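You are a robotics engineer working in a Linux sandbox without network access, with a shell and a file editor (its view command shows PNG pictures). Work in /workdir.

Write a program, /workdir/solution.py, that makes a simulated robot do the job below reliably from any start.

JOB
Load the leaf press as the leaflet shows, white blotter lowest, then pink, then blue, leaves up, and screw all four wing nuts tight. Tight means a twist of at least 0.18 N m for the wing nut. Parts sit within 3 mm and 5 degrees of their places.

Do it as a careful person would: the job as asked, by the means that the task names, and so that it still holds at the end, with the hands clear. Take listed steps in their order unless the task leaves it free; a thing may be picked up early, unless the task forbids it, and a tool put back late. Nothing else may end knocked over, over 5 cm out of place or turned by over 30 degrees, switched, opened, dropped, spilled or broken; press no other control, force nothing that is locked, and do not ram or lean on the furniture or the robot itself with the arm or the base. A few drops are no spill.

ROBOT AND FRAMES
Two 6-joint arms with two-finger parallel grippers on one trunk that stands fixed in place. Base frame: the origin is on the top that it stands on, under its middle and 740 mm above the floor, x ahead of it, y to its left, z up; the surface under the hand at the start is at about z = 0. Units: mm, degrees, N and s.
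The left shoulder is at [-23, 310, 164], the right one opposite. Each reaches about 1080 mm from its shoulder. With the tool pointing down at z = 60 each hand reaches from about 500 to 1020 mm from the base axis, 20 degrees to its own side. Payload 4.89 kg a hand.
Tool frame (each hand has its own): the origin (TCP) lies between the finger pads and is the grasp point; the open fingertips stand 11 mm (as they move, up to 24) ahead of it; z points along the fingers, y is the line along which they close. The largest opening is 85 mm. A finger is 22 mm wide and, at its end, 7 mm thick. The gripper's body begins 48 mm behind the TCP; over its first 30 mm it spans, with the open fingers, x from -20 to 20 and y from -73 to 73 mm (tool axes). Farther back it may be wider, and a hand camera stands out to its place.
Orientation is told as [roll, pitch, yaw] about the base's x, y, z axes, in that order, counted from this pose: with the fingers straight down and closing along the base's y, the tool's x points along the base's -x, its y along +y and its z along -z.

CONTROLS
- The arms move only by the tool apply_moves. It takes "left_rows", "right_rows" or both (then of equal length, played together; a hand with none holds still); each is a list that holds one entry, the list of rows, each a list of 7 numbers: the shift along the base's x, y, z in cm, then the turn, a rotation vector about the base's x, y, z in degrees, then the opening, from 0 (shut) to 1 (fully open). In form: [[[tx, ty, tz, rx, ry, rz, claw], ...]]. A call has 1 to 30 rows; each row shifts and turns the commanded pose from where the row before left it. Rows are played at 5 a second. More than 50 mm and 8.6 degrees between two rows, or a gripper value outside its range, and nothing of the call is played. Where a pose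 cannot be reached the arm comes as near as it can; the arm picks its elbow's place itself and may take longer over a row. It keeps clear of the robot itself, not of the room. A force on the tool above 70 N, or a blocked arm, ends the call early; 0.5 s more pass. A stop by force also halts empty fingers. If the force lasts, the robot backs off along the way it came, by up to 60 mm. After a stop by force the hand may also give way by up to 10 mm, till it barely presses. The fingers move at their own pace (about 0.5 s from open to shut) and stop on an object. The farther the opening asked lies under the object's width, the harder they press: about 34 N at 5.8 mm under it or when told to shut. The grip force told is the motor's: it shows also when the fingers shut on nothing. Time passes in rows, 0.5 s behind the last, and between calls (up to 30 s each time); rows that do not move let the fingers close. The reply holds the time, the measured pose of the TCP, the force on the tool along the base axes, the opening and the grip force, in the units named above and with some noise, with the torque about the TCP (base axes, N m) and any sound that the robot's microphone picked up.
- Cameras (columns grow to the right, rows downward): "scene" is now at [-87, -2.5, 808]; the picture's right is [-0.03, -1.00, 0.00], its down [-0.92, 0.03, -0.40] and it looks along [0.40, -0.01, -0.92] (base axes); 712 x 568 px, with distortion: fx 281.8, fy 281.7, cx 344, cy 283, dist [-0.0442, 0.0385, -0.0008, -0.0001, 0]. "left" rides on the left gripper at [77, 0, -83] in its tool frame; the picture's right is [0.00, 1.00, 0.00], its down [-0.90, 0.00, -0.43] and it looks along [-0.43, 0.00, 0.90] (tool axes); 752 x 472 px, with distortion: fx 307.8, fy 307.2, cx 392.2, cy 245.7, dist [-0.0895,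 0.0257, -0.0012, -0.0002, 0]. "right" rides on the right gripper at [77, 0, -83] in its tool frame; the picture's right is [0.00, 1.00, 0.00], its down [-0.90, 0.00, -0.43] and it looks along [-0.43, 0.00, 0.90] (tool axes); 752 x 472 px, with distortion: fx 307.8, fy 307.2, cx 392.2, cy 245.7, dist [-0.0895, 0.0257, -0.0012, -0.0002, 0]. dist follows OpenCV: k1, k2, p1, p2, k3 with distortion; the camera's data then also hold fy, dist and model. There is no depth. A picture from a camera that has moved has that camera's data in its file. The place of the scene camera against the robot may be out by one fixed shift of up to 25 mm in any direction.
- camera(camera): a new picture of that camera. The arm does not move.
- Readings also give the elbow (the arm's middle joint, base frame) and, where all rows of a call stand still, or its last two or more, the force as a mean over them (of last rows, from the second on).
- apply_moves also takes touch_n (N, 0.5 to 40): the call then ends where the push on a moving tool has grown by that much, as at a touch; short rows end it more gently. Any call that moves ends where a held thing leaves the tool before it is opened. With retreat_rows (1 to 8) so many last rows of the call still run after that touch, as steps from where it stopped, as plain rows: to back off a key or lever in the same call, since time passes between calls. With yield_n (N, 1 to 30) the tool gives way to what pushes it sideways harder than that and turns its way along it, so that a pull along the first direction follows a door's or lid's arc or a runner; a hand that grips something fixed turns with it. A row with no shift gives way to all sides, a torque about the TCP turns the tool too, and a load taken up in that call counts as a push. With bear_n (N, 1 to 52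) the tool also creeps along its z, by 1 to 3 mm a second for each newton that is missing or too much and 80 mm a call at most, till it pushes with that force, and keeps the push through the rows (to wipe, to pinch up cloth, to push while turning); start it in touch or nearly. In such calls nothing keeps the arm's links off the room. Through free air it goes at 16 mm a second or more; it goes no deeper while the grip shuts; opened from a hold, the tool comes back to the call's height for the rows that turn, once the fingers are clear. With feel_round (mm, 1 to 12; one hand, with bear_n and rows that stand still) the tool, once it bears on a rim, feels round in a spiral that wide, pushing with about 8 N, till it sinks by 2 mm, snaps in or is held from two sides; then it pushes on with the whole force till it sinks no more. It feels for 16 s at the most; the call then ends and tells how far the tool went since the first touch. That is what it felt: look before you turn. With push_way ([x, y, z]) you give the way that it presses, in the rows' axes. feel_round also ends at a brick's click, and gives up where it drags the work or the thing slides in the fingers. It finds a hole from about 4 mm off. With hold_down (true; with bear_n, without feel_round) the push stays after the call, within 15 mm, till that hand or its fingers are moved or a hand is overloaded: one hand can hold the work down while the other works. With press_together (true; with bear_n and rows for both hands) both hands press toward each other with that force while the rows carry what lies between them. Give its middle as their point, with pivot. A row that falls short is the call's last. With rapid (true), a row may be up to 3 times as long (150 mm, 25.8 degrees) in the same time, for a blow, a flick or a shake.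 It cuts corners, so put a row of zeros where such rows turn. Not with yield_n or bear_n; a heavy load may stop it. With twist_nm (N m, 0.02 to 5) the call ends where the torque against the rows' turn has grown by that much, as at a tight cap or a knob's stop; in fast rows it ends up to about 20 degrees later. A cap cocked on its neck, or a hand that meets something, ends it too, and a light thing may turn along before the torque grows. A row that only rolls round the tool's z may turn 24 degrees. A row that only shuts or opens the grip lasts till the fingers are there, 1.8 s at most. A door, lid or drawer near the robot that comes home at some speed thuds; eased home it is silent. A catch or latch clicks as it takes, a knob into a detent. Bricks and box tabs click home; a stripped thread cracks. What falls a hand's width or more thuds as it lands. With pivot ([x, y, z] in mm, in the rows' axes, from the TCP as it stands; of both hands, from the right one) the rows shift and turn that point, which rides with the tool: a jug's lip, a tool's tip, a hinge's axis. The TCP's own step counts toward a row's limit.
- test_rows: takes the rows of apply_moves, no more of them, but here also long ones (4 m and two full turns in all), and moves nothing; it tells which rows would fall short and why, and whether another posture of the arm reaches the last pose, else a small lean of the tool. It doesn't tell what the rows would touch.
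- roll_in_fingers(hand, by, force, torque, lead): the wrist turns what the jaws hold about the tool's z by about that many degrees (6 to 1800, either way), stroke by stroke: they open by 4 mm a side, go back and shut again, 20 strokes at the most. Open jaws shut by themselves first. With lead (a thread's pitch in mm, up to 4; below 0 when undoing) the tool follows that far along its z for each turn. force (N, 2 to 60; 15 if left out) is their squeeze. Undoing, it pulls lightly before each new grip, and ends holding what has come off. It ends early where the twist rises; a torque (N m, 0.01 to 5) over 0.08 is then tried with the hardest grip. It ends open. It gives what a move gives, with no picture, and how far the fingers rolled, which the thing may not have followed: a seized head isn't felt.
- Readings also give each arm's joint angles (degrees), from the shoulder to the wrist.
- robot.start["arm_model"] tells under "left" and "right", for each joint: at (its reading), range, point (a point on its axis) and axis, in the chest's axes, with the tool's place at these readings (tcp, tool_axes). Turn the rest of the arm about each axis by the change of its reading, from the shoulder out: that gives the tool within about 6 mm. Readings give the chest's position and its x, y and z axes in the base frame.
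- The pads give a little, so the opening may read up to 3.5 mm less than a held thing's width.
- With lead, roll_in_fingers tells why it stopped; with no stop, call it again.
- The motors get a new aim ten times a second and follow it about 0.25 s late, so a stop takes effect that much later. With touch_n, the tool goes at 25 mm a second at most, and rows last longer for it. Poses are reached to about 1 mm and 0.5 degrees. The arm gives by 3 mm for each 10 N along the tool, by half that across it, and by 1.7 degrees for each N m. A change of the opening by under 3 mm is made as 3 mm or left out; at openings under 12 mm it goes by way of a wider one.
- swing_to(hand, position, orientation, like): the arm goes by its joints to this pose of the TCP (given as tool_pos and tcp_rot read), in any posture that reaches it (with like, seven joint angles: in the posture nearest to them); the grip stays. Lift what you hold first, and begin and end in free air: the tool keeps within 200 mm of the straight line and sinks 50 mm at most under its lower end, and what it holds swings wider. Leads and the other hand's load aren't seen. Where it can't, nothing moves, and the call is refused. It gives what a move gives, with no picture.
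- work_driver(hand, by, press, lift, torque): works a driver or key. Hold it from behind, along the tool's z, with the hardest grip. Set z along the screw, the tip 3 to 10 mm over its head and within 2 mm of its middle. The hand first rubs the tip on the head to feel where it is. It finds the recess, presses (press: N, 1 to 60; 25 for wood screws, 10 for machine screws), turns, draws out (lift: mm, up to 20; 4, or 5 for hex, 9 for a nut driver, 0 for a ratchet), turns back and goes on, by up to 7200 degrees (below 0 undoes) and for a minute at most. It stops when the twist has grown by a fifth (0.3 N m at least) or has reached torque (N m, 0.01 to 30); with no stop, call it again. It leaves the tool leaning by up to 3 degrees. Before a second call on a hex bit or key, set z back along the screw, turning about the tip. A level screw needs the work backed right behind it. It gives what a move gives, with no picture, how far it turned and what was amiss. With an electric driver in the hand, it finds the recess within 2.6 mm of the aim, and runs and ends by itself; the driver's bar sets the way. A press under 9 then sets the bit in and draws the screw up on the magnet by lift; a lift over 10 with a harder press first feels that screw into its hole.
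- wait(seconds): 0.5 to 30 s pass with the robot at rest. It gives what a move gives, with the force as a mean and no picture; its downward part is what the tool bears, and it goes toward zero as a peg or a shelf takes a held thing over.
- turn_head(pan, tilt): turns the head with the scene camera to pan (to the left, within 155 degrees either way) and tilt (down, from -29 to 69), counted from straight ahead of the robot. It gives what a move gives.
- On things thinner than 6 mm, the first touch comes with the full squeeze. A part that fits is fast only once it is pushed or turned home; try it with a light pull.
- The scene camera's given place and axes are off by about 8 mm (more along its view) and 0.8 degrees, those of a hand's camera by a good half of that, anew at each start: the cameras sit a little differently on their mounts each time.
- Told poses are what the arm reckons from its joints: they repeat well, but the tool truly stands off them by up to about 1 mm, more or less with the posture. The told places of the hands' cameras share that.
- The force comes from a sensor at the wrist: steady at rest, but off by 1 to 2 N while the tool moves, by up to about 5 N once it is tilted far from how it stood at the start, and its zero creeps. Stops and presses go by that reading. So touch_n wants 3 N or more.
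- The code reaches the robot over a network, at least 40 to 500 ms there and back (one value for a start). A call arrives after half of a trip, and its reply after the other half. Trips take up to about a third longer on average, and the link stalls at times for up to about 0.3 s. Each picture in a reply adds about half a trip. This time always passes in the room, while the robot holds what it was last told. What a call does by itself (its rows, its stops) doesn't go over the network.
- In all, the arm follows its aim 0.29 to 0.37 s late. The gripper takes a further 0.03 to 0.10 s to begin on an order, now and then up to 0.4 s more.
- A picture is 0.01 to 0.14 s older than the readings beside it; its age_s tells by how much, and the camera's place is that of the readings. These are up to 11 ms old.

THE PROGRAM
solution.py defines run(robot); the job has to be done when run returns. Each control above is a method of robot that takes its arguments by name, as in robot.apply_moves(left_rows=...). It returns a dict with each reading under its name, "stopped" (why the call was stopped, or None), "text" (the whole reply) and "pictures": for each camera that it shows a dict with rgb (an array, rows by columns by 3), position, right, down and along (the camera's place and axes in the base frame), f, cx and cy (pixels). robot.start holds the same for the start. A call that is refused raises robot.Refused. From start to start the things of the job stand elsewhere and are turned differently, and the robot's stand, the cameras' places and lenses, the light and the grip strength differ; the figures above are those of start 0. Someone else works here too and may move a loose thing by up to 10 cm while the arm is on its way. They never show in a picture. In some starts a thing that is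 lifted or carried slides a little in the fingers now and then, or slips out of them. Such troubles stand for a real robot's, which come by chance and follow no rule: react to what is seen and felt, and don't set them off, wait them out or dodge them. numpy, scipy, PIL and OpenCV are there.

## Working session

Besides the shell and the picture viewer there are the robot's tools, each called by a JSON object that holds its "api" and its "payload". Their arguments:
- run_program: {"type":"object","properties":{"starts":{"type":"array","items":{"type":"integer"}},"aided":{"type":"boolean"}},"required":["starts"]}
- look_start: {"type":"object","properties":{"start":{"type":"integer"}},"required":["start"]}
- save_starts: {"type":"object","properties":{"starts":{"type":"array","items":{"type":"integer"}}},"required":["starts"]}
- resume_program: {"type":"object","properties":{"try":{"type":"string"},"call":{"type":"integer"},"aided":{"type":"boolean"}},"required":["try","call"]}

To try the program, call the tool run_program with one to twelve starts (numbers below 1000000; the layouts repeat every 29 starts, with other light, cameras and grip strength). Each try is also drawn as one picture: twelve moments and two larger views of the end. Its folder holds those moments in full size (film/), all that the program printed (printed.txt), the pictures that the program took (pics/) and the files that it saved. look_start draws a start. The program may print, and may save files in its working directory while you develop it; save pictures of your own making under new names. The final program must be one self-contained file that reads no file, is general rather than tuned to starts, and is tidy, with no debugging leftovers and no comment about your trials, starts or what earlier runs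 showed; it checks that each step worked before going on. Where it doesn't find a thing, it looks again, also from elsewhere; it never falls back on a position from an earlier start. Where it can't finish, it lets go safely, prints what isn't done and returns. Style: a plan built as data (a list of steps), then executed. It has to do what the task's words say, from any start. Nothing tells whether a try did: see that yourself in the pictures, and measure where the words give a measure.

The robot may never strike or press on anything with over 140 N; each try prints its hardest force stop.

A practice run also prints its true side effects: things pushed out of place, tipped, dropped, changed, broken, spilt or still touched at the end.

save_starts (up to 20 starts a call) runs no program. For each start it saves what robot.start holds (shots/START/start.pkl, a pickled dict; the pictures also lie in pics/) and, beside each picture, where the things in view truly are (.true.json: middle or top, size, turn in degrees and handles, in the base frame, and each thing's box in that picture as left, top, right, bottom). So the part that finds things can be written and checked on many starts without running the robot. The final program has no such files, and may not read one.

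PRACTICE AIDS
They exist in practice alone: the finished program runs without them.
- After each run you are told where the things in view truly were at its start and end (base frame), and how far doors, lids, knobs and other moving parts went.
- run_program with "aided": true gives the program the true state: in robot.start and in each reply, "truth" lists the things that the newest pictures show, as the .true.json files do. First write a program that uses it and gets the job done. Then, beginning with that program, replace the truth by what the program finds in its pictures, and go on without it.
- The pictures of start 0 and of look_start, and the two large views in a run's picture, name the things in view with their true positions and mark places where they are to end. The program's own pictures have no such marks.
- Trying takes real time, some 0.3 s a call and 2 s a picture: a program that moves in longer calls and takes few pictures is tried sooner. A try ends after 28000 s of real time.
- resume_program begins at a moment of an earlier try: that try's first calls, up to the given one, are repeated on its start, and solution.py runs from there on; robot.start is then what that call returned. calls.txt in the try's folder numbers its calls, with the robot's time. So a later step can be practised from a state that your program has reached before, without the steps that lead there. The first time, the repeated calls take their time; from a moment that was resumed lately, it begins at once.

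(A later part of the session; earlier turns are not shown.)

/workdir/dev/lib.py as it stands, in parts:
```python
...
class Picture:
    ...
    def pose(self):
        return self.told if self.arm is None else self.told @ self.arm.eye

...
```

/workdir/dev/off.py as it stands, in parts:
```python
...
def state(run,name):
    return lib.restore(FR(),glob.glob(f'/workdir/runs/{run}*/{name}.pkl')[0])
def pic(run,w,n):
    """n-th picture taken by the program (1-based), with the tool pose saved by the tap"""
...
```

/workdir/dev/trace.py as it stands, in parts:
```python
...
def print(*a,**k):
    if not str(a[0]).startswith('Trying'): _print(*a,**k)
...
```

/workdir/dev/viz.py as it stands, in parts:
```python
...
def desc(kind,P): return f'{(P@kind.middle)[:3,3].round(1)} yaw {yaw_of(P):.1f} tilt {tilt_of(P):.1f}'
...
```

View /workdir/runs/036_start4/film.png

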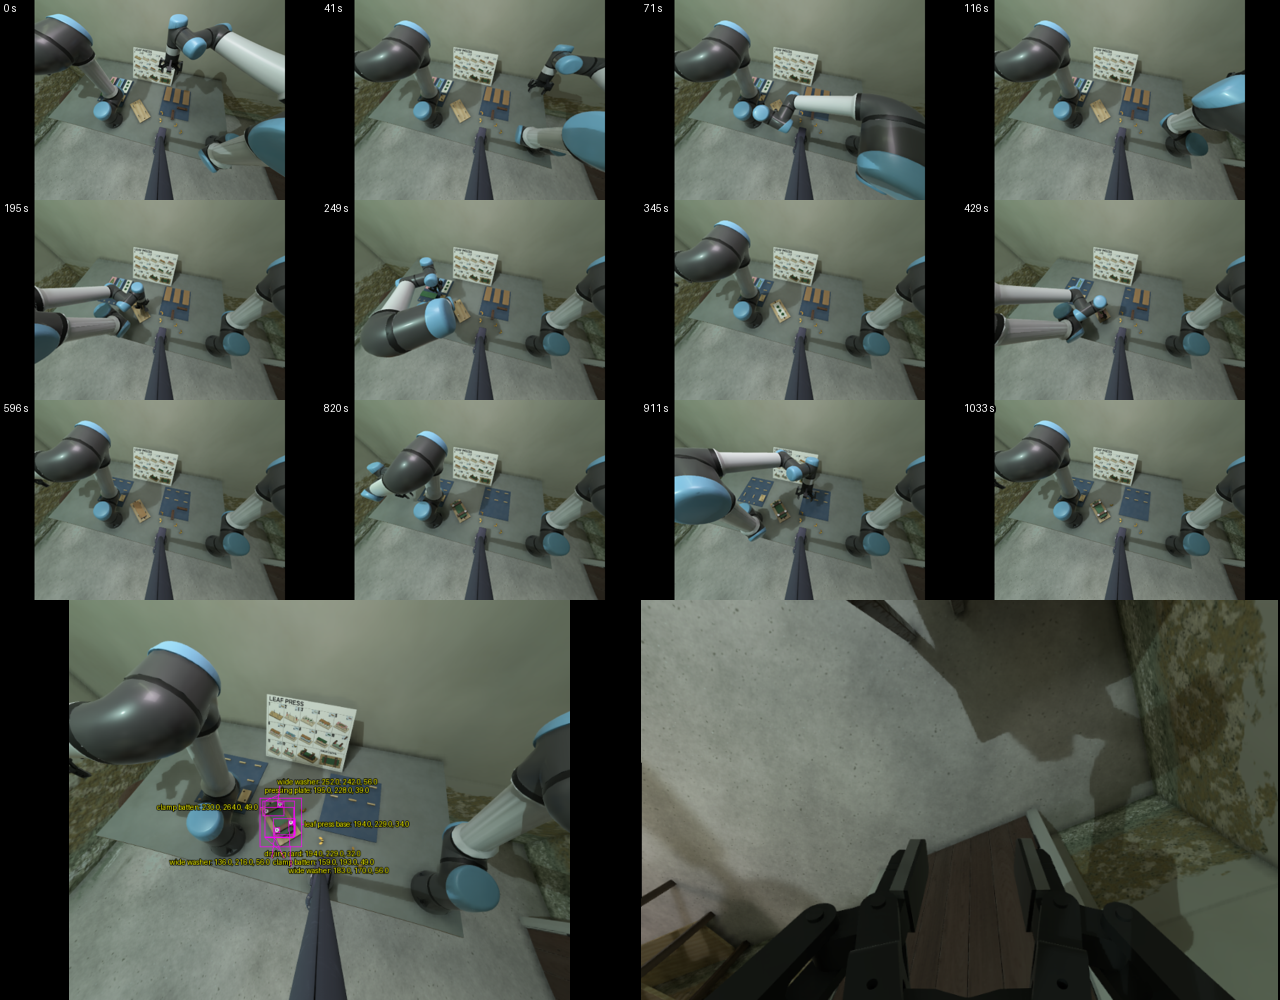

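```bash
cd /workdir && cat dev/off.py dev/py; cat src/40_vision.py; sed -n 170,250p runs/036_start4/log.txt | cut -c1-170
```

```text
"""offline helpers: load a run's state and pictures"""
import sys,glob; sys.path.insert(0,'/workdir/dev')
from viz import *
import lib
exec(open('/workdir/dev/trace.py').read(),lib.__dict__); lib.Tap.calls=0
class FR: start=None
def state(run,name):
    return lib.restore(FR(),glob.glob(f'/workdir/runs/{run}*/{name}.pkl')[0])
def pic(run,w,n):
    """n-th picture taken by the program (1-based), with the tool pose saved by the tap"""
    d=glob.glob(f'/workdir/runs/{run}*')[0]
    f=sorted((x for x in glob.glob(d+'/pics/*.png') if not x.split('/')[-1].startswith('000')),key=lambda x:int(x.split('/')[-1].split('_')[0]))[n-1]
    j=json.load(open(f[:-3]+'json')); j['rgb']=cv2.imread(f)[...,::-1]
    arm=copy.copy(w.rig.arms[f.endswith('right.png')])
    T=np.eye(4); T[:3]=np.stack([j[k] for k in('right','down','along','position')],1)
    C=np.eye(4); s,c=np.sin(np.radians(25.6)),np.cos(np.radians(25.6)); C[:3]=np.array([[0,1,0],[-c,0,-s],[-s,0,c],[77,0,-83]]).T
    arm.pose=T@inverse(C)
    try:
        L=pickle.load(open(d+'/pics.pkl','rb'))[n-1]; arm.pose,arm.opening=L[:2]; j.update(L[2])
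    except Exception: pass
    p=Picture(j,arm); p.file=f; return p
#!/bin/bash
cd /workdir; OMP_NUM_THREADS=1 PYTHONPATH=/workdir/dev:$PYTHONPATH exec python3 "$@"

# ------------------------------------------------------------------------------------ vision

EDGE_NOISE = 0.35       # pixels
FAINT_EDGE = 3.0        # grey levels in half a pixel


def finger_boxes(opening):
    """Tool-frame boxes (middle pose, size) of the fingers and their links, a little oversize."""
    tip, side = tip_reach(opening), opening / 2
    return [(shift(0, sign * (side + y), tip - back), size) for sign in (-1, 1) for y, back, size in (
        (3.7, 19, (24, 9.5, 40)), (10, 27, (18, 12, 42)), (17, 66, (42, 36, 52)))]


def blocked(origin, points, boxes):
    """Which of the points are hidden from the origin behind one of the boxes."""
    rays = (points - origin).reshape(-1, 3).T
    hidden = np.zeros(rays.shape[1], bool)
    for middle, size in boxes:
        start, half = (origin - middle[:3, 3]) @ middle[:3, :3], np.array(size) / 2
        slowness = 1 / (middle[:3, :3].T @ rays + 1e-9)
        a, b = (-half - start)[:, None] * slowness, (half - start)[:, None] * slowness
        enter, leave = np.minimum(a, b).max(0), np.maximum(a, b).min(0)
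        hidden |= (enter < leave) & (enter < 1) & (leave > 0)
    return hidden.reshape(points.shape[:-1])


class Picture:
    """A picture with its camera's place.  A hand's picture also knows the tool's pose."""

    def __init__(self, shot, arm=None):
        self.rgb = np.float32(shot["rgb"])
        self.told = np.eye(4)
        self.told[:3] = np.stack([shot[key] for key in ("right", "down", "along", "position")], 1)
        self.focus = np.array([shot["f"], shot.get("fy", shot["f"])])
        self.centre = np.array([shot["cx"], shot["cy"]]) - 0.5
        self.lens = np.array(shot.get("dist", np.zeros(5)), float)
        self.arm = arm
        self.tool = None if arm is None else arm.pose.copy()
        self.screens = [] if arm is None else [(arm.pose @ m, size) for m, size in finger_boxes(arm.opening)]
        self.grey = self.table_colour()

    @property
    def pose(self):
        return self.told if self.arm is None else self.told @ self.arm.eye

    def behind(self, boxes):
        """The same picture, with what these boxes hide left out."""
        picture = copy.copy(self)
        picture.screens = self.screens + boxes
        return picture

    def aim(self):
        """The point of the table in the picture's middle."""
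        return self.pose[:3, 3] - self.pose[:3, 2] * self.pose[2, 3] / self.pose[2, 2]

    def project(self, points, pose=None):
        pose = self.pose if pose is None else pose
        local = (points - pose[:3, 3]) @ pose[:3, :3]
        depth = np.maximum(local[..., 2], 1.0)
        x, y = local[..., 0] / depth, local[..., 1] / depth
        k1, k2, p1, p2, _ = self.lens
        square = np.minimum(x * x + y * y, 4.0)
        radial = 1 + square * (k1 + k2 * square)
        return self.centre + self.focus * np.stack([x * radial + 2 * p1 * x * y + p2 * (square + 2 * x * x),
                                                    y * radial + p1 * (square + 2 * y * y) + 2 * p2 * x * y], -1)

    def shows(self, points):
        pixels = self.project(points)
        inside = ((pixels > 5) & (pixels < np.array(self.rgb.shape[1::-1]) - 6)).all(-1)
        return inside & ~blocked(self.pose[:3, 3], points, self.screens)

    def colours(self, pixels):
        pixels = np.float32(pixels)
        return cv2.remap(self.rgb, pixels[..., 0], pixels[..., 1], cv2.INTER_LINEAR, borderMode=cv2.BORDER_REPLICATE)

    @staticmethod
    def raw_tint(colours):
        red, green, blue = np.moveaxis(np.log(np.maximum(colours, 0) + 4), -1, 0)
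        return np.stack([red - green, blue - green, green], -1)

    def tint(self, colours):
        return self.raw_tint(colours) - self.grey

    def table_colour(self):
        """The tint of the bare table, which shows the camera's colour cast and exposure."""
        points = plane_grid((270, 0), (280, 800), 8.0, 0.0)
        tints = self.raw_tint(self.colours(self.project(points)))[self.shows(points)]
        known = getattr(self.arm, "grey", None)
        grey = np.array([-0.07, -0.11, np.log(120)]) if known is None else known.copy()
        for reach in (0.12, 0.08, 0.06, 0.05) if known is None else (0.05,):
            near = tints[(np.linalg.norm(tints[:, :2] - grey[:2], axis=1) < reach) & (tints[:, 2] > np.log(45))]
            if len(near) > 60:
                grey[2] = np.percentile(near[:, 2], 60)
                grey[:2] = np.median(near[:, :2], 0) if known is None else grey[:2]
        return grey

    def plan_view(self, colour, points):
        """How much each point of a grid has a colour, and whether it can be seen."""
        seen = self.shows(points)
        return np.float32(colour.likeness(self.tint(self.colours(self.project(points)))) * seen), np.float32(seen)


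def plane_grid(middle, reach, step, z):
    """Level points, with x along the columns and y along the rows."""
    x, y = (m + step * np.arange(-int(r / step), int(r / step) + 1) for m, r in zip(middle, np.broadcast_to(reach, 2)))
    return np.stack([*np.meshgrid(x, y), np.full((len(y), len(x)), float(z))], -1)


# -- searching by colour and shape

def stencil(kind, pose, eye, z, cells):
    """Masks of a part and of its surroundings, as a view from the eye casts them on the level z."""
    step, half, band = np.linalg.norm(kind.size) / cells, int(0.7 * cells), cells // 18
    body = np.zeros((2 * half + 1,) * 2, np.uint8)
    middle = (pose @ kind.middle)[:2, 3]
    for piece in kind.pieces:
        points = apply(pose, piece[piece[:, 2] == kind.size[2]] if len(kind.edges) else piece)
        cast = eye + (points - eye) * ((z - eye[2]) / (points[:, 2:] - eye[2]))
        hull = cv2.convexHull(np.int32(((cast[:, :2] - middle) / step + half) * 16 + 0.5))
        cv2.fillConvexPoly(body, hull, 1, shift=4)
    kernel = np.ones((2 * band + 1,) * 2, np.uint8)
    around = cv2.dilate(body, kernel) - body
    if min(kind.size[:2]) > 40:
        body -= cv2.erode(body, kernel)         # leaves cover a blotter's middle
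    return np.float32(body / body.sum()), np.float32(around / around.sum())


def match(picture, kind, attitude, place, yaws, cells, slack):
    """The best (score, yaw, place) of a part near a place, on a grid of so many cells to its length."""
    step = np.linalg.norm(kind.size) / cells
    like, seen = picture.plan_view(kind.colour, plane_grid(place[:2], (int(0.7 * cells) + slack + 0.5) * step,
                                                           step, place[2]))
    trials = []
    for yaw in yaws:
        masks = stencil(kind, flat(place[0], place[1], 0, yaw) @ attitude, picture.pose[:3, 3], place[2], cells)
        body, around = (cv2.matchTemplate(like, mask, cv2.TM_CCORR) for mask in masks)
        if not seen.all():
            body /= np.maximum(cv2.matchTemplate(seen, masks[0], cv2.TM_CCORR), 0.7)
            around /= np.maximum(cv2.matchTemplate(seen, masks[1], cv2.TM_CCORR), 0.3)
        _, score, _, at = cv2.minMaxLoc(body - 0.7 * around)
        trials.append((score, yaw, place + np.array([at[0] - slack, at[1] - slack, 0]) * step))
    return max(trials, key=lambda trial: trial[0])


def peaks_of(scores, grid, spacing, least, most):
    """The highest peaks (score, point) of scores on a grid, before the leaflet."""
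    peaks = np.argwhere((scores == ndimage.maximum_filter(scores, int(spacing) | 1)) & (scores > least)
                        & (grid[..., 0] < LEAFLET_FOOT - 10))
    return sorted(((scores[tuple(at)], grid[tuple(at)]) for at in peaks), key=lambda peak: -peak[0])[:most]


def spot_washers(picture, middle, reach, support):
    """Washers have the table's colour, so they are found by their two round edges."""
    step = 0.9
    grid = plane_grid(middle[:2], reach, step, support + WASHER.size[2])
    light = cv2.GaussianBlur(np.log(picture.colours(picture.project(grid)).mean(-1) + 20), (0, 0), 0.7)
    slope = cv2.Sobel(light, cv2.CV_32F, 1, 0) + 1j * cv2.Sobel(light, cv2.CV_32F, 0, 1)
    direction = slope ** 2 / (np.abs(slope) ** 2 + 0.15 ** 2) * picture.shows(grid)
    offsets = plane_grid((0, 0), 12, step, 0) @ (1, 1j, 0)
    rings = [np.exp(-(np.abs(offsets) - radius) ** 2 / 0.8) for radius in (9.0, 3.25)]
    radial = np.exp(2j * np.angle(offsets)) * (0.7 * rings[0] / rings[0].sum() + 0.3 * rings[1] / rings[1].sum())
    scores = sum(cv2.filter2D(np.float32(part(direction)), -1, np.float32(part(radial))) for part in (np.real, np.imag))
    return [(score, shift(x, y, support)) for score, (x, y, _) in peaks_of(scores, grid, 20, 0.3, 10)]


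def spot(picture, kind, middle, reach, rest, support):
    """Rough poses (score, pose) of parts of one kind in a picture, within reach of a place."""
    if kind is WASHER:
        return spot_washers(picture, middle, reach, support)
    attitude, period = kind.rests[rest]
    attitude = shift(z=support) @ attitude
    kind = kind.look(attitude)
    z = apply(attitude, kind.edges[:1, :3] if len(kind.edges) else kind.points())[:, 2].mean()
    width = min(max(kind.size[1], 10), 60)
    step = max(width / 10, 1.5)
    grid = plane_grid(middle[:2], reach, step, z)
    blurred = cv2.GaussianBlur(picture.plan_view(kind.colour, grid)[0], (0, 0), 0.35 * width / step)
    blurred -= 0.7 * cv2.GaussianBlur(blurred, (0, 0), 0.9 * width / step)
    found = []
    for _, place in peaks_of(blurred, grid, 1.2 * width / step, 0.09, 10 if period else 30):
        score, yaw, place = match(picture, kind, attitude, place, range(0, period or 1, 12), 36, 15)
        if score > 0.2:
            yaws = yaw + np.arange(-6, 7, 2) if period else [0]
            score, yaw, place = match(picture, kind, attitude, place, yaws, 72, 5)
        if score > 0.25:
            found.append((score, flat(place[0], place[1], 0, yaw) @ attitude))
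    return apart(kind, found)


def apart(kind, found):
    """The best of scored poses (score, pose, ...) that do not stand for one and the same part."""
    kept = []
    for entry in sorted(found, key=lambda entry: -entry[0]):
        if not any(overlap(kind, entry[1], kind, other[1]) for other in kept):
            kept.append(entry)
    return kept


def overlap(kind, pose, other_kind, other_pose):
    """Whether, seen from above, a part's middle lies so near another part that both cannot be there."""
    middle, other = pose @ kind.middle, other_pose @ other_kind.middle
    point = np.append(middle[:2, 3], other[2, 3])
    return box_distance(point, [(other, other_kind.size)]) < min(max(min(kind.size[:2]) / 2 - 1, 6), 12)


# -- fitting a part to the edges in pictures

def expected_edges(picture, kind, pose):
    """Part-frame points on edges that the picture should show, their normals in it, and their flags."""
    if len(kind.edges):
        return drawn_edges(picture, kind.edges, pose)
    outline = outline_edges(picture, kind, pose)
    if len(kind.marks) and unit(picture.pose[:3, 3] - pose[:3, 3]) @ pose[:3, 2] > 0.65:
        return [np.concatenate(pair) for pair in zip(outline, drawn_edges(picture, kind.marks, pose))]
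    return outline


def drawn_edges(picture, samples, pose):
    points, outward = samples[:, :3], samples[:, 3:6]
    pixels, beside, outside = (picture.project(apply(pose, points + 0.1 * step))
                               for step in (0, np.cross(Z, outward), outward))
    normals = unit(beside - pixels)[:, ::-1] * (1, -1)
    return points, normals * np.sign(((outside - pixels) * normals).sum(1))[:, None], samples[:, 6]


def outline_edges(picture, kind, pose):
    hulls, samples = [], []
    for owner, piece in enumerate(kind.pieces):
        pixels = picture.project(apply(pose, piece))
        order = cv2.convexHull(np.float32(pixels), returnPoints=False)[:, 0]
        a, b = pixels[order], pixels[np.roll(order, -1)]
        normals = unit(b - a)[:, ::-1] * (1, -1)
        hulls.append((a, normals))
        ends = np.concatenate([[0], np.cumsum(np.linalg.norm(b - a, axis=1))])
        places = np.linspace(0, ends[-1], max(16, int(ends[-1] / 2.2)), endpoint=False)
        side = np.searchsorted(ends, places, "right") - 1
        share = ((places - ends[side]) / np.diff(ends)[side])[:, None]
        points = piece[order[side]] * (1 - share) + piece[np.roll(order, -1)[side]] * share
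        samples.append(np.column_stack([points, normals[side], np.full(len(side), owner)]))
    samples = np.concatenate(samples)
    pixels = picture.project(apply(pose, samples[:, :3]))
    free = samples[:, 2] > (kind.sunk + 4 if kind.open_below else -1)
    for owner, (a, normals) in enumerate(hulls):
        free &= (samples[:, 5] == owner) | (((pixels[:, None] - a) * normals).sum(-1).max(1) > 0.7)
    return samples[free, :3], samples[free, 3:5], np.full(free.sum(), 2)


@dataclass
class Sighting:
    """Where points of a part were found in a picture, each across its edge."""
    picture: Picture
    points: np.ndarray
    pixels: np.ndarray
    normals: np.ndarray
    coloured: np.ndarray
    weights: np.ndarray     # faint edges count less
    sought: int
    total: int

    def misses(self, pose, camera=None):
        return ((self.picture.project(apply(pose, self.points), camera) - self.pixels) * self.normals).sum(1)


def sight(picture, kind, pose, reach):
    """Search across each expected edge, up to so many pixels away, for the real one."""
    points, normals, flags = expected_edges(picture, kind, pose)
    total = len(points)
    usable = picture.shows(apply(pose, points)) & ((flags > 0) | (reach < 3))
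    points, normals, flags = points[usable], normals[usable], flags[usable]
    pixels = picture.project(apply(pose, points))
    if len(points) == 0:
        return Sighting(picture, points, pixels, normals, flags, flags, 0, total)
    offsets = np.arange(-reach - 2.5, reach + 2.6, 0.5)
    line = pixels[:, None] + offsets[:, None] * normals[:, None]
    sideways = (normals[:, ::-1] * (1, -1))[:, None]
    profile = sum(picture.colours(line + k * sideways) for k in (-0.8, 0, 0.8)) / 3
    light = (profile @ (0.3, 0.59, 0.11))[..., None]
    slope = np.linalg.norm(ndimage.gaussian_filter1d(light + 0.6 * (profile - light), 1.3, axis=1, order=1), axis=-1)
    like = kind.colour.likeness(picture.tint(profile))
    before, here, after = slope[:, 3:-5], slope[:, 4:-4], slope[:, 5:-3]
    inner, outer, offsets = like[:, :-8], like[:, 8:], offsets[4:-4]
    contrast = here / (light[:, 4:-4, 0] + 25)
    score = (np.sqrt(np.minimum(contrast, 0.25)) * np.exp(-0.5 * (offsets / (0.8 * reach)) ** 2)
             * np.where(flags[:, None] > 0, 0.25 + inner, 1)
             * (1 - np.where(flags[:, None] > 1, 0.8, 0.3 * flags[:, None]) * outer))
    score *= (here >= before) & (here > after) & (contrast > 0.012)
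    at = np.arange(len(points)), score.argmax(1)
    between_steps = 0.25 * (before - after)[at] / np.minimum((before - 2 * here + after)[at], -1e-6)
    found = score[at] > 0
    pixels = pixels + (offsets[at[1]] + between_steps)[:, None] * normals
    columns = points, pixels, normals, np.where(flags > 0, inner[at], 1), here[at] / np.hypot(here[at], FAINT_EDGE)
    return Sighting(picture, *(column[found] for column in columns), len(points), total)


def robust_solve(misses, step, spread, scale, rounds=3):
    """Gauss-Newton on a step that makes the misses small; spread is its prior, scale a tolerable miss."""
    for _ in range(rounds):
        now = misses(step)
        slopes = np.stack([misses(step + 0.01 * axis) - now for axis in np.eye(len(step))], 1) / 0.01
        weights = 1 / (1 + (now / scale) ** 2) ** 2 / max(scale, 2 * EDGE_NOISE) ** 2
        prior = np.diag(1 / np.square(spread))
        step = step - np.linalg.solve((slopes.T * weights) @ slopes + prior, (slopes.T * weights) @ now + prior @ step)
    return step


@dataclass
class Fit:
    pose: np.ndarray
    quality: float          # the share of the sought edges that lie where they should
    shown: float            # the share of the part's edges that could be sought
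    colour: float           # how far the part has its kind's colour along them
    sightings: list
    step: np.ndarray        # from the pose with which it began

    def trust(self, shown=0.7):
        return self.quality * min(1, self.shown / shown) * min(1, self.colour / 0.55)


def fit(pictures, kind, pose, spread, axes=None, reaches=(6, 4, 2.5, 2), guess=(0, 0, 0, 0, 0, 0)):
    """Refine a part's pose.

    spread: how far it may be off, along and about axes at the part's middle.  guess: where the search begins.
    """
    frame = (np.eye(4) if axes is None else axes).copy()
    frame[:3, 3] = (pose @ kind.middle)[:3, 3]
    local = inverse(frame) @ pose
    step = np.array(guess, float)
    pose = frame @ nudge(step) @ local
    for reach in reaches:
        sightings = [sight(picture, kind, pose, reach) for picture in pictures]

        def misses(trial):
            moved = frame @ nudge(trial) @ local
            return np.concatenate([s.misses(moved) * s.weights for s in sightings])
        step = robust_solve(misses, step, spread, max(reach / 3, 0.7))
        pose = frame @ nudge(step) @ local
    close = [np.abs(s.misses(pose)) < 0.9 for s in sightings]
    return Fit(pose, min(c.sum() / max(s.sought, 1) for c, s in zip(close, sightings)),
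               max(s.sought / max(s.total, 1) for s in sightings),
               min(s.coloured[c].mean() if c.any() else 0 for c, s in zip(close, sightings)), sightings, step)


def detect(picture, kind, middle, reach, levels=()):
    """Fits (trust, pose, fit) of the parts of one kind that a picture shows near a place."""
    found = []
    for rest, support in kind.lodgings(levels):
        for score, pose in spot(picture, kind, middle, reach, rest, support):
            wobble = kind.wobble
            result = fit([picture], kind.look(pose), pose, (4, 4, 5, wobble, wobble, 6))
            found.append((result.trust() * min(1, score / 0.35), result.pose, result))
    return sorted((entry for entry in found if entry[0] > 0.3), key=lambda entry: -entry[0])
431 p91 held [0.1 0.2 -0.1 -0.2 -0.1 0.] 0.93 [0.2 0.2 -0.2 -0.2 -0.2 0.] 0.93
431 p91 press [194. 229.2 7.] yaw 45.8 tilt 0.1 q 0.92 s 0.42 c 0.92
431 p91 lined [-0.4 -0.4 0.4] [0. 0.1 0.2]
434 p92 held [0.1 0.1 -0. -0.2 -0. 0.1] 0.86 [0.1 0.1 0. -0.2 0.1 0.1] 0.85
435 p92 touch [0.1 0. 2.5] [-0.4 0.3 1.6]
435 p92 sunk -0.5 drop 0.0
439 p93 placed [-50.7 0.1 51.1] yaw 90.4 tilt 1.8 q 0.81 s 1.00 c 0.95
440 p93 714s saved s14
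440 p93 STEP 14 place: washer at (50.0, 33.0), 56 mm up
440 p93 move [203.3 483.7 17.8] yaw -0.0 tilt 0.5 left -25 False True
445 p94 seen 1 [202.2 485.8 15.] yaw 0.0 tilt 0.3 q 0.81 s 1.00 c 0.91
445 p94 TROUBLE the washer has to be taken another way
445 p94 move [202.2 485.8 15.] yaw 0.0 tilt 0.3 left -18 False True
449 p95 seen 1 [202. 485.6 15.] yaw 0.0 tilt 0.6 q 1.00 s 1.00 c 0.89
452 p96 seen 2 [201.9 485.6 15.] yaw 0.0 tilt 0.8 q 0.78 s 1.00 c 0.89
455 p96 gripped 16.8 18.8 [-0.6 0.6 1.1] [0.2 0.4 0.3] False
459 p97 press [193.9 228.9 7.] yaw 45.8 tilt 0.0 q 0.92 s 0.29 c 0.81
459 p97 held [0.3 0.3 -0. 0.2 0.5 -0.] 0.99 [0.1 0.3 0.1 0.2 0.7 -0.] 0.99
462 p98 held [-0.2 -0.2 -0. 0.2 0. -0.] 0.93 [-0.1 -0.2 -0.1 0.2 -0. -0.] 0.93
462 p98 press [194.1 228.9 6.9] yaw 45.8 tilt 0.1 q 0.88 s 0.29 c 0.80
464 p98 lined [0.2 -0. -0.5] [-0.3 0.7 0.1]
467 p99 held [-0.3 -0. -0.1 0.2 0.2 -0.] 0.90 [0.1 -0. -0.4 0.2 0.1 -0.] 0.88
468 p99 sunk -0.1 drop 2.7
472 p100 placed [49.8 32.6 56.3] yaw -150.0 tilt 0.4 q 0.88 s 1.00 c 0.97
473 p100 756s saved s15
473 p100 STEP 15 place: washer at (-50.0, -33.0), 56 mm up
473 p100 move [203.2 534.4 16.3] yaw -0.0 tilt 0.3 left -18 False True
477 p101 seen 1 [202.5 535.4 15.] yaw 0.0 tilt 0.5 q 1.00 s 1.00 c 0.92
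480 p102 seen 2 [202.3 535.4 14.9] yaw 0.0 tilt 0.4 q 0.84 s 1.00 c 0.92
483 p102 gripped 16.8 19.6 [-1. -0.4 4.5] [0.5 -0. 0.6] False
488 p103 press [193.9 228.8 7.] yaw 45.8 tilt 0.1 q 0.98 s 0.57 c 0.97
488 p103 held [0.6 -0.3 0.1 0.2 -1.2 0.] 0.83 [-0.2 -0.3 0.7 0.2 -1.9 0.] 0.82
491 p104 held [0.1 -0.3 0.1 0.2 -0.7 0.] 0.78 [-0.1 -0.3 0.3 0.2 -1.1 0.] 0.78
491 p104 press [193.9 228.8 7.1] yaw 45.8 tilt 0.1 q 0.93 s 0.56 c 0.82
492 p104 lined [-0.2 -0. 0.2] [-0.5 -0.8 -0.1]
495 p105 held [-0.4 -0.5 0. 0.2 -1.2 0.] 0.75 [-0.1 -0.5 -0.2 0.2 -1.8 0.] 0.77
496 p105 sunk -1.0 drop 2.3
500 p106 placed [-50.6 -32.7 56.5] yaw 120.0 tilt 0.4 q 0.84 s 1.00 c 1.00
501 p106 793s saved s16
501 p106 STEP 16 place: washer at (50.0, -33.0), 56 mm up
501 p106 move [203.5 584.4 16.] yaw -0.0 tilt 0.5 left 10 False True
505 p107 seen 1 [202.6 585.5 15.1] yaw -0.0 tilt 0.2 q 1.00 s 1.00 c 1.00
508 p108 seen 2 [202.6 585.3 14.8] yaw -0.0 tilt 0.7 q 0.98 s 1.00 c 0.98
513 p108 gripped 12.9 0.0 [-0.4 0.5 0.7] [0.5 -1. 0.2] True
514 p108 TROUBLE the fingers did not close on the washer
515 p108 move [202.6 585.3 14.8] yaw -0.0 tilt 0.7 left 18 False True
519 p109 seen 1 [202.7 586.1 15.1] yaw -0.1 tilt 0.8 q 1.00 s 1.00 c 1.00
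519 p109 TROUBLE the washer has to be taken another way
519 p109 move [202.7 586.1 15.1] yaw -0.1 tilt 0.8 left 10 False True
523 p110 seen 1 [202.3 586. 15.1] yaw -0.1 tilt 1.1 q 1.00 s 1.00 c 1.00
526 p111 seen 2 [202.6 585.9 14.7] yaw 0.2 tilt 1.3 q 1.00 s 1.00 c 0.99
529 p111 gripped 16.8 19.3 [-0.2 0.3 1.3] [0.3 -0.5 -0.3] False
533 p112 press [194. 229.2 7.] yaw 45.8 tilt 0.1 q 0.91 s 0.58 c 0.83
533 p112 held [-0.4 -0.3 -0. -0. 0.3 0.] 0.69 [-0.1 -0.3 -0.7 -0. 0.1 0.] 0.67
536 p113 held [-0.4 -0.3 -0. -0. 0.3 0.] 0.86 [-0.1 -0.3 -0.7 -0. 0. -0.] 0.86
536 p113 press [193.8 229. 6.7] yaw 45.8 tilt 0.1 q 0.89 s 0.57 c 0.82
537 p113 lined [-0.1 0.2 0.1] [-0.2 -0.8 0.1]
540 p114 held [-0.4 -0.4 0.1 0. -0.4 0.] 0.80 [-0.5 -0.4 0.3 0. -0.3 0.] 0.80
541 p114 sunk 0.0 drop 3.6
545 p115 placed [50. -32.6 56.6] yaw -120.0 tilt 0.2 q 0.97 s 1.00 c 1.00
546 p115 847s saved s17
546 p115 STEP 17 place: washer at (-50.0, 33.0), 56 mm up
546 p115 move [205.6 635. 19.9] yaw -0.0 tilt 0.3 left 0 False True
550 p116 seen 1 [203.2 635.1 15.1] yaw 0.0 tilt 0.5 q 1.00 s 1.00 c 1.00
553 p117 seen 2 [203.1 634.9 14.6] yaw 0.1 tilt 0.9 q 1.00 s 1.00 c 1.00
557 p117 gripped 12.4 0.0 [-0.7 -0.2 3.8] [0.1 -0.3 1.7] True
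558 p117 TROUBLE the fingers did not close on the washer
559 p117 move [203.1 634.9 14.6] yaw 0.1 tilt 0.9 left 0 False True
564 p118 seen 1 [204. 635.6 15.1] yaw 0.1 tilt 1.1 q 1.00 s 1.00 c 1.00
567 p119 seen 2 [204. 635.5 14.9] yaw -0.0 tilt 1.2 q 0.97 s 1.00 c 0.97
571 p119 gripped 17.7 16.9 [0.3 0.6 0.9] [-0. -0.2 -0.5] False
575 p120 press [194.1 229. 7.1] yaw 45.8 tilt 0.1 q 0.97 s 0.55 c 0.97
575 p120 held [-0.6 0.4 -0. 0.1 0.1 0.] 0.82 [-0.3 0.4 -0.3 0.1 -0.1 0.] 0.82
578 p121 held [-0.2 0.2 0. 0. -0.6 0.] 0.63 [-0.7 0.3 0.2 0.1 -3.7 0.] 0.68
578 p121 press [194. 229. 7.] yaw 45.8 tilt 0.1 q 0.96 s 0.55 c 0.82
579 p121 lined [0.1 0.1 -0.5] [0.4 0.4 -0.2]
582 p122 held [-0.2 0.2 -0. 0.1 0.1 0.] 0.79 [0. 0.2 -0.3 0.1 -0.2 0.] 0.77
583 p122 sunk -0.3 drop 4.8
587 p123 placed [-50. 32.6 56.3] yaw -120.0 tilt 0.4 q 0.74 s 1.00 c 1.00
588 p123 901s saved s18
588 p123 STEP 18 run down: wing nut at (50.0, 33.0), 63 mm up
```

```bash
cd /workdir && cat > /tmp/t1.py <<'E'
from off import *
w=state('036','end')
for p in w.bench.loose: print(p.kind.name,lib.desc(p.kind,p.pose), (p.pose[:3,:3]).round(2).tolist())
ims=[]
for n in (124,125,126,128,130,134,118,123):
    p=pic('036',w,n); ims.append(np.uint8(p.rgb))
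h=[np.hstack([cv2.resize(i,None,fx=.8,fy=.8) for i in ims[k:k+2]]) for k in range(0,8,2)]
cv2.imwrite('view/a.png',np.vstack(h)[...,::-1])
E
dev/py /tmp/t1.py
```

```text
wing nut [ 141.  -101.6   10.6] yaw 56.9 tilt 88.8 [[0.01, -0.81, 0.58], [0.02, 0.58, 0.81], [-1.0, 0.0, 0.02]]
wing nut [151.4  30.9   7.6] yaw 116.3 tilt 86.9 [[-0.02, -0.97, -0.25], [0.05, -0.25, 0.97], [-1.0, 0.01, 0.05]]
wing nut [  97.3 -148.4    7.8] yaw -135.3 tilt 96.8 [[-0.09, -0.94, 0.32], [-0.09, 0.33, 0.94], [-0.99, 0.06, -0.12]]
wing nut [271.6 142.3   5.6] yaw 131.4 tilt 92.7 [[-0.18, -0.49, 0.85], [0.2, 0.83, 0.52], [-0.96, 0.26, -0.05]]
```

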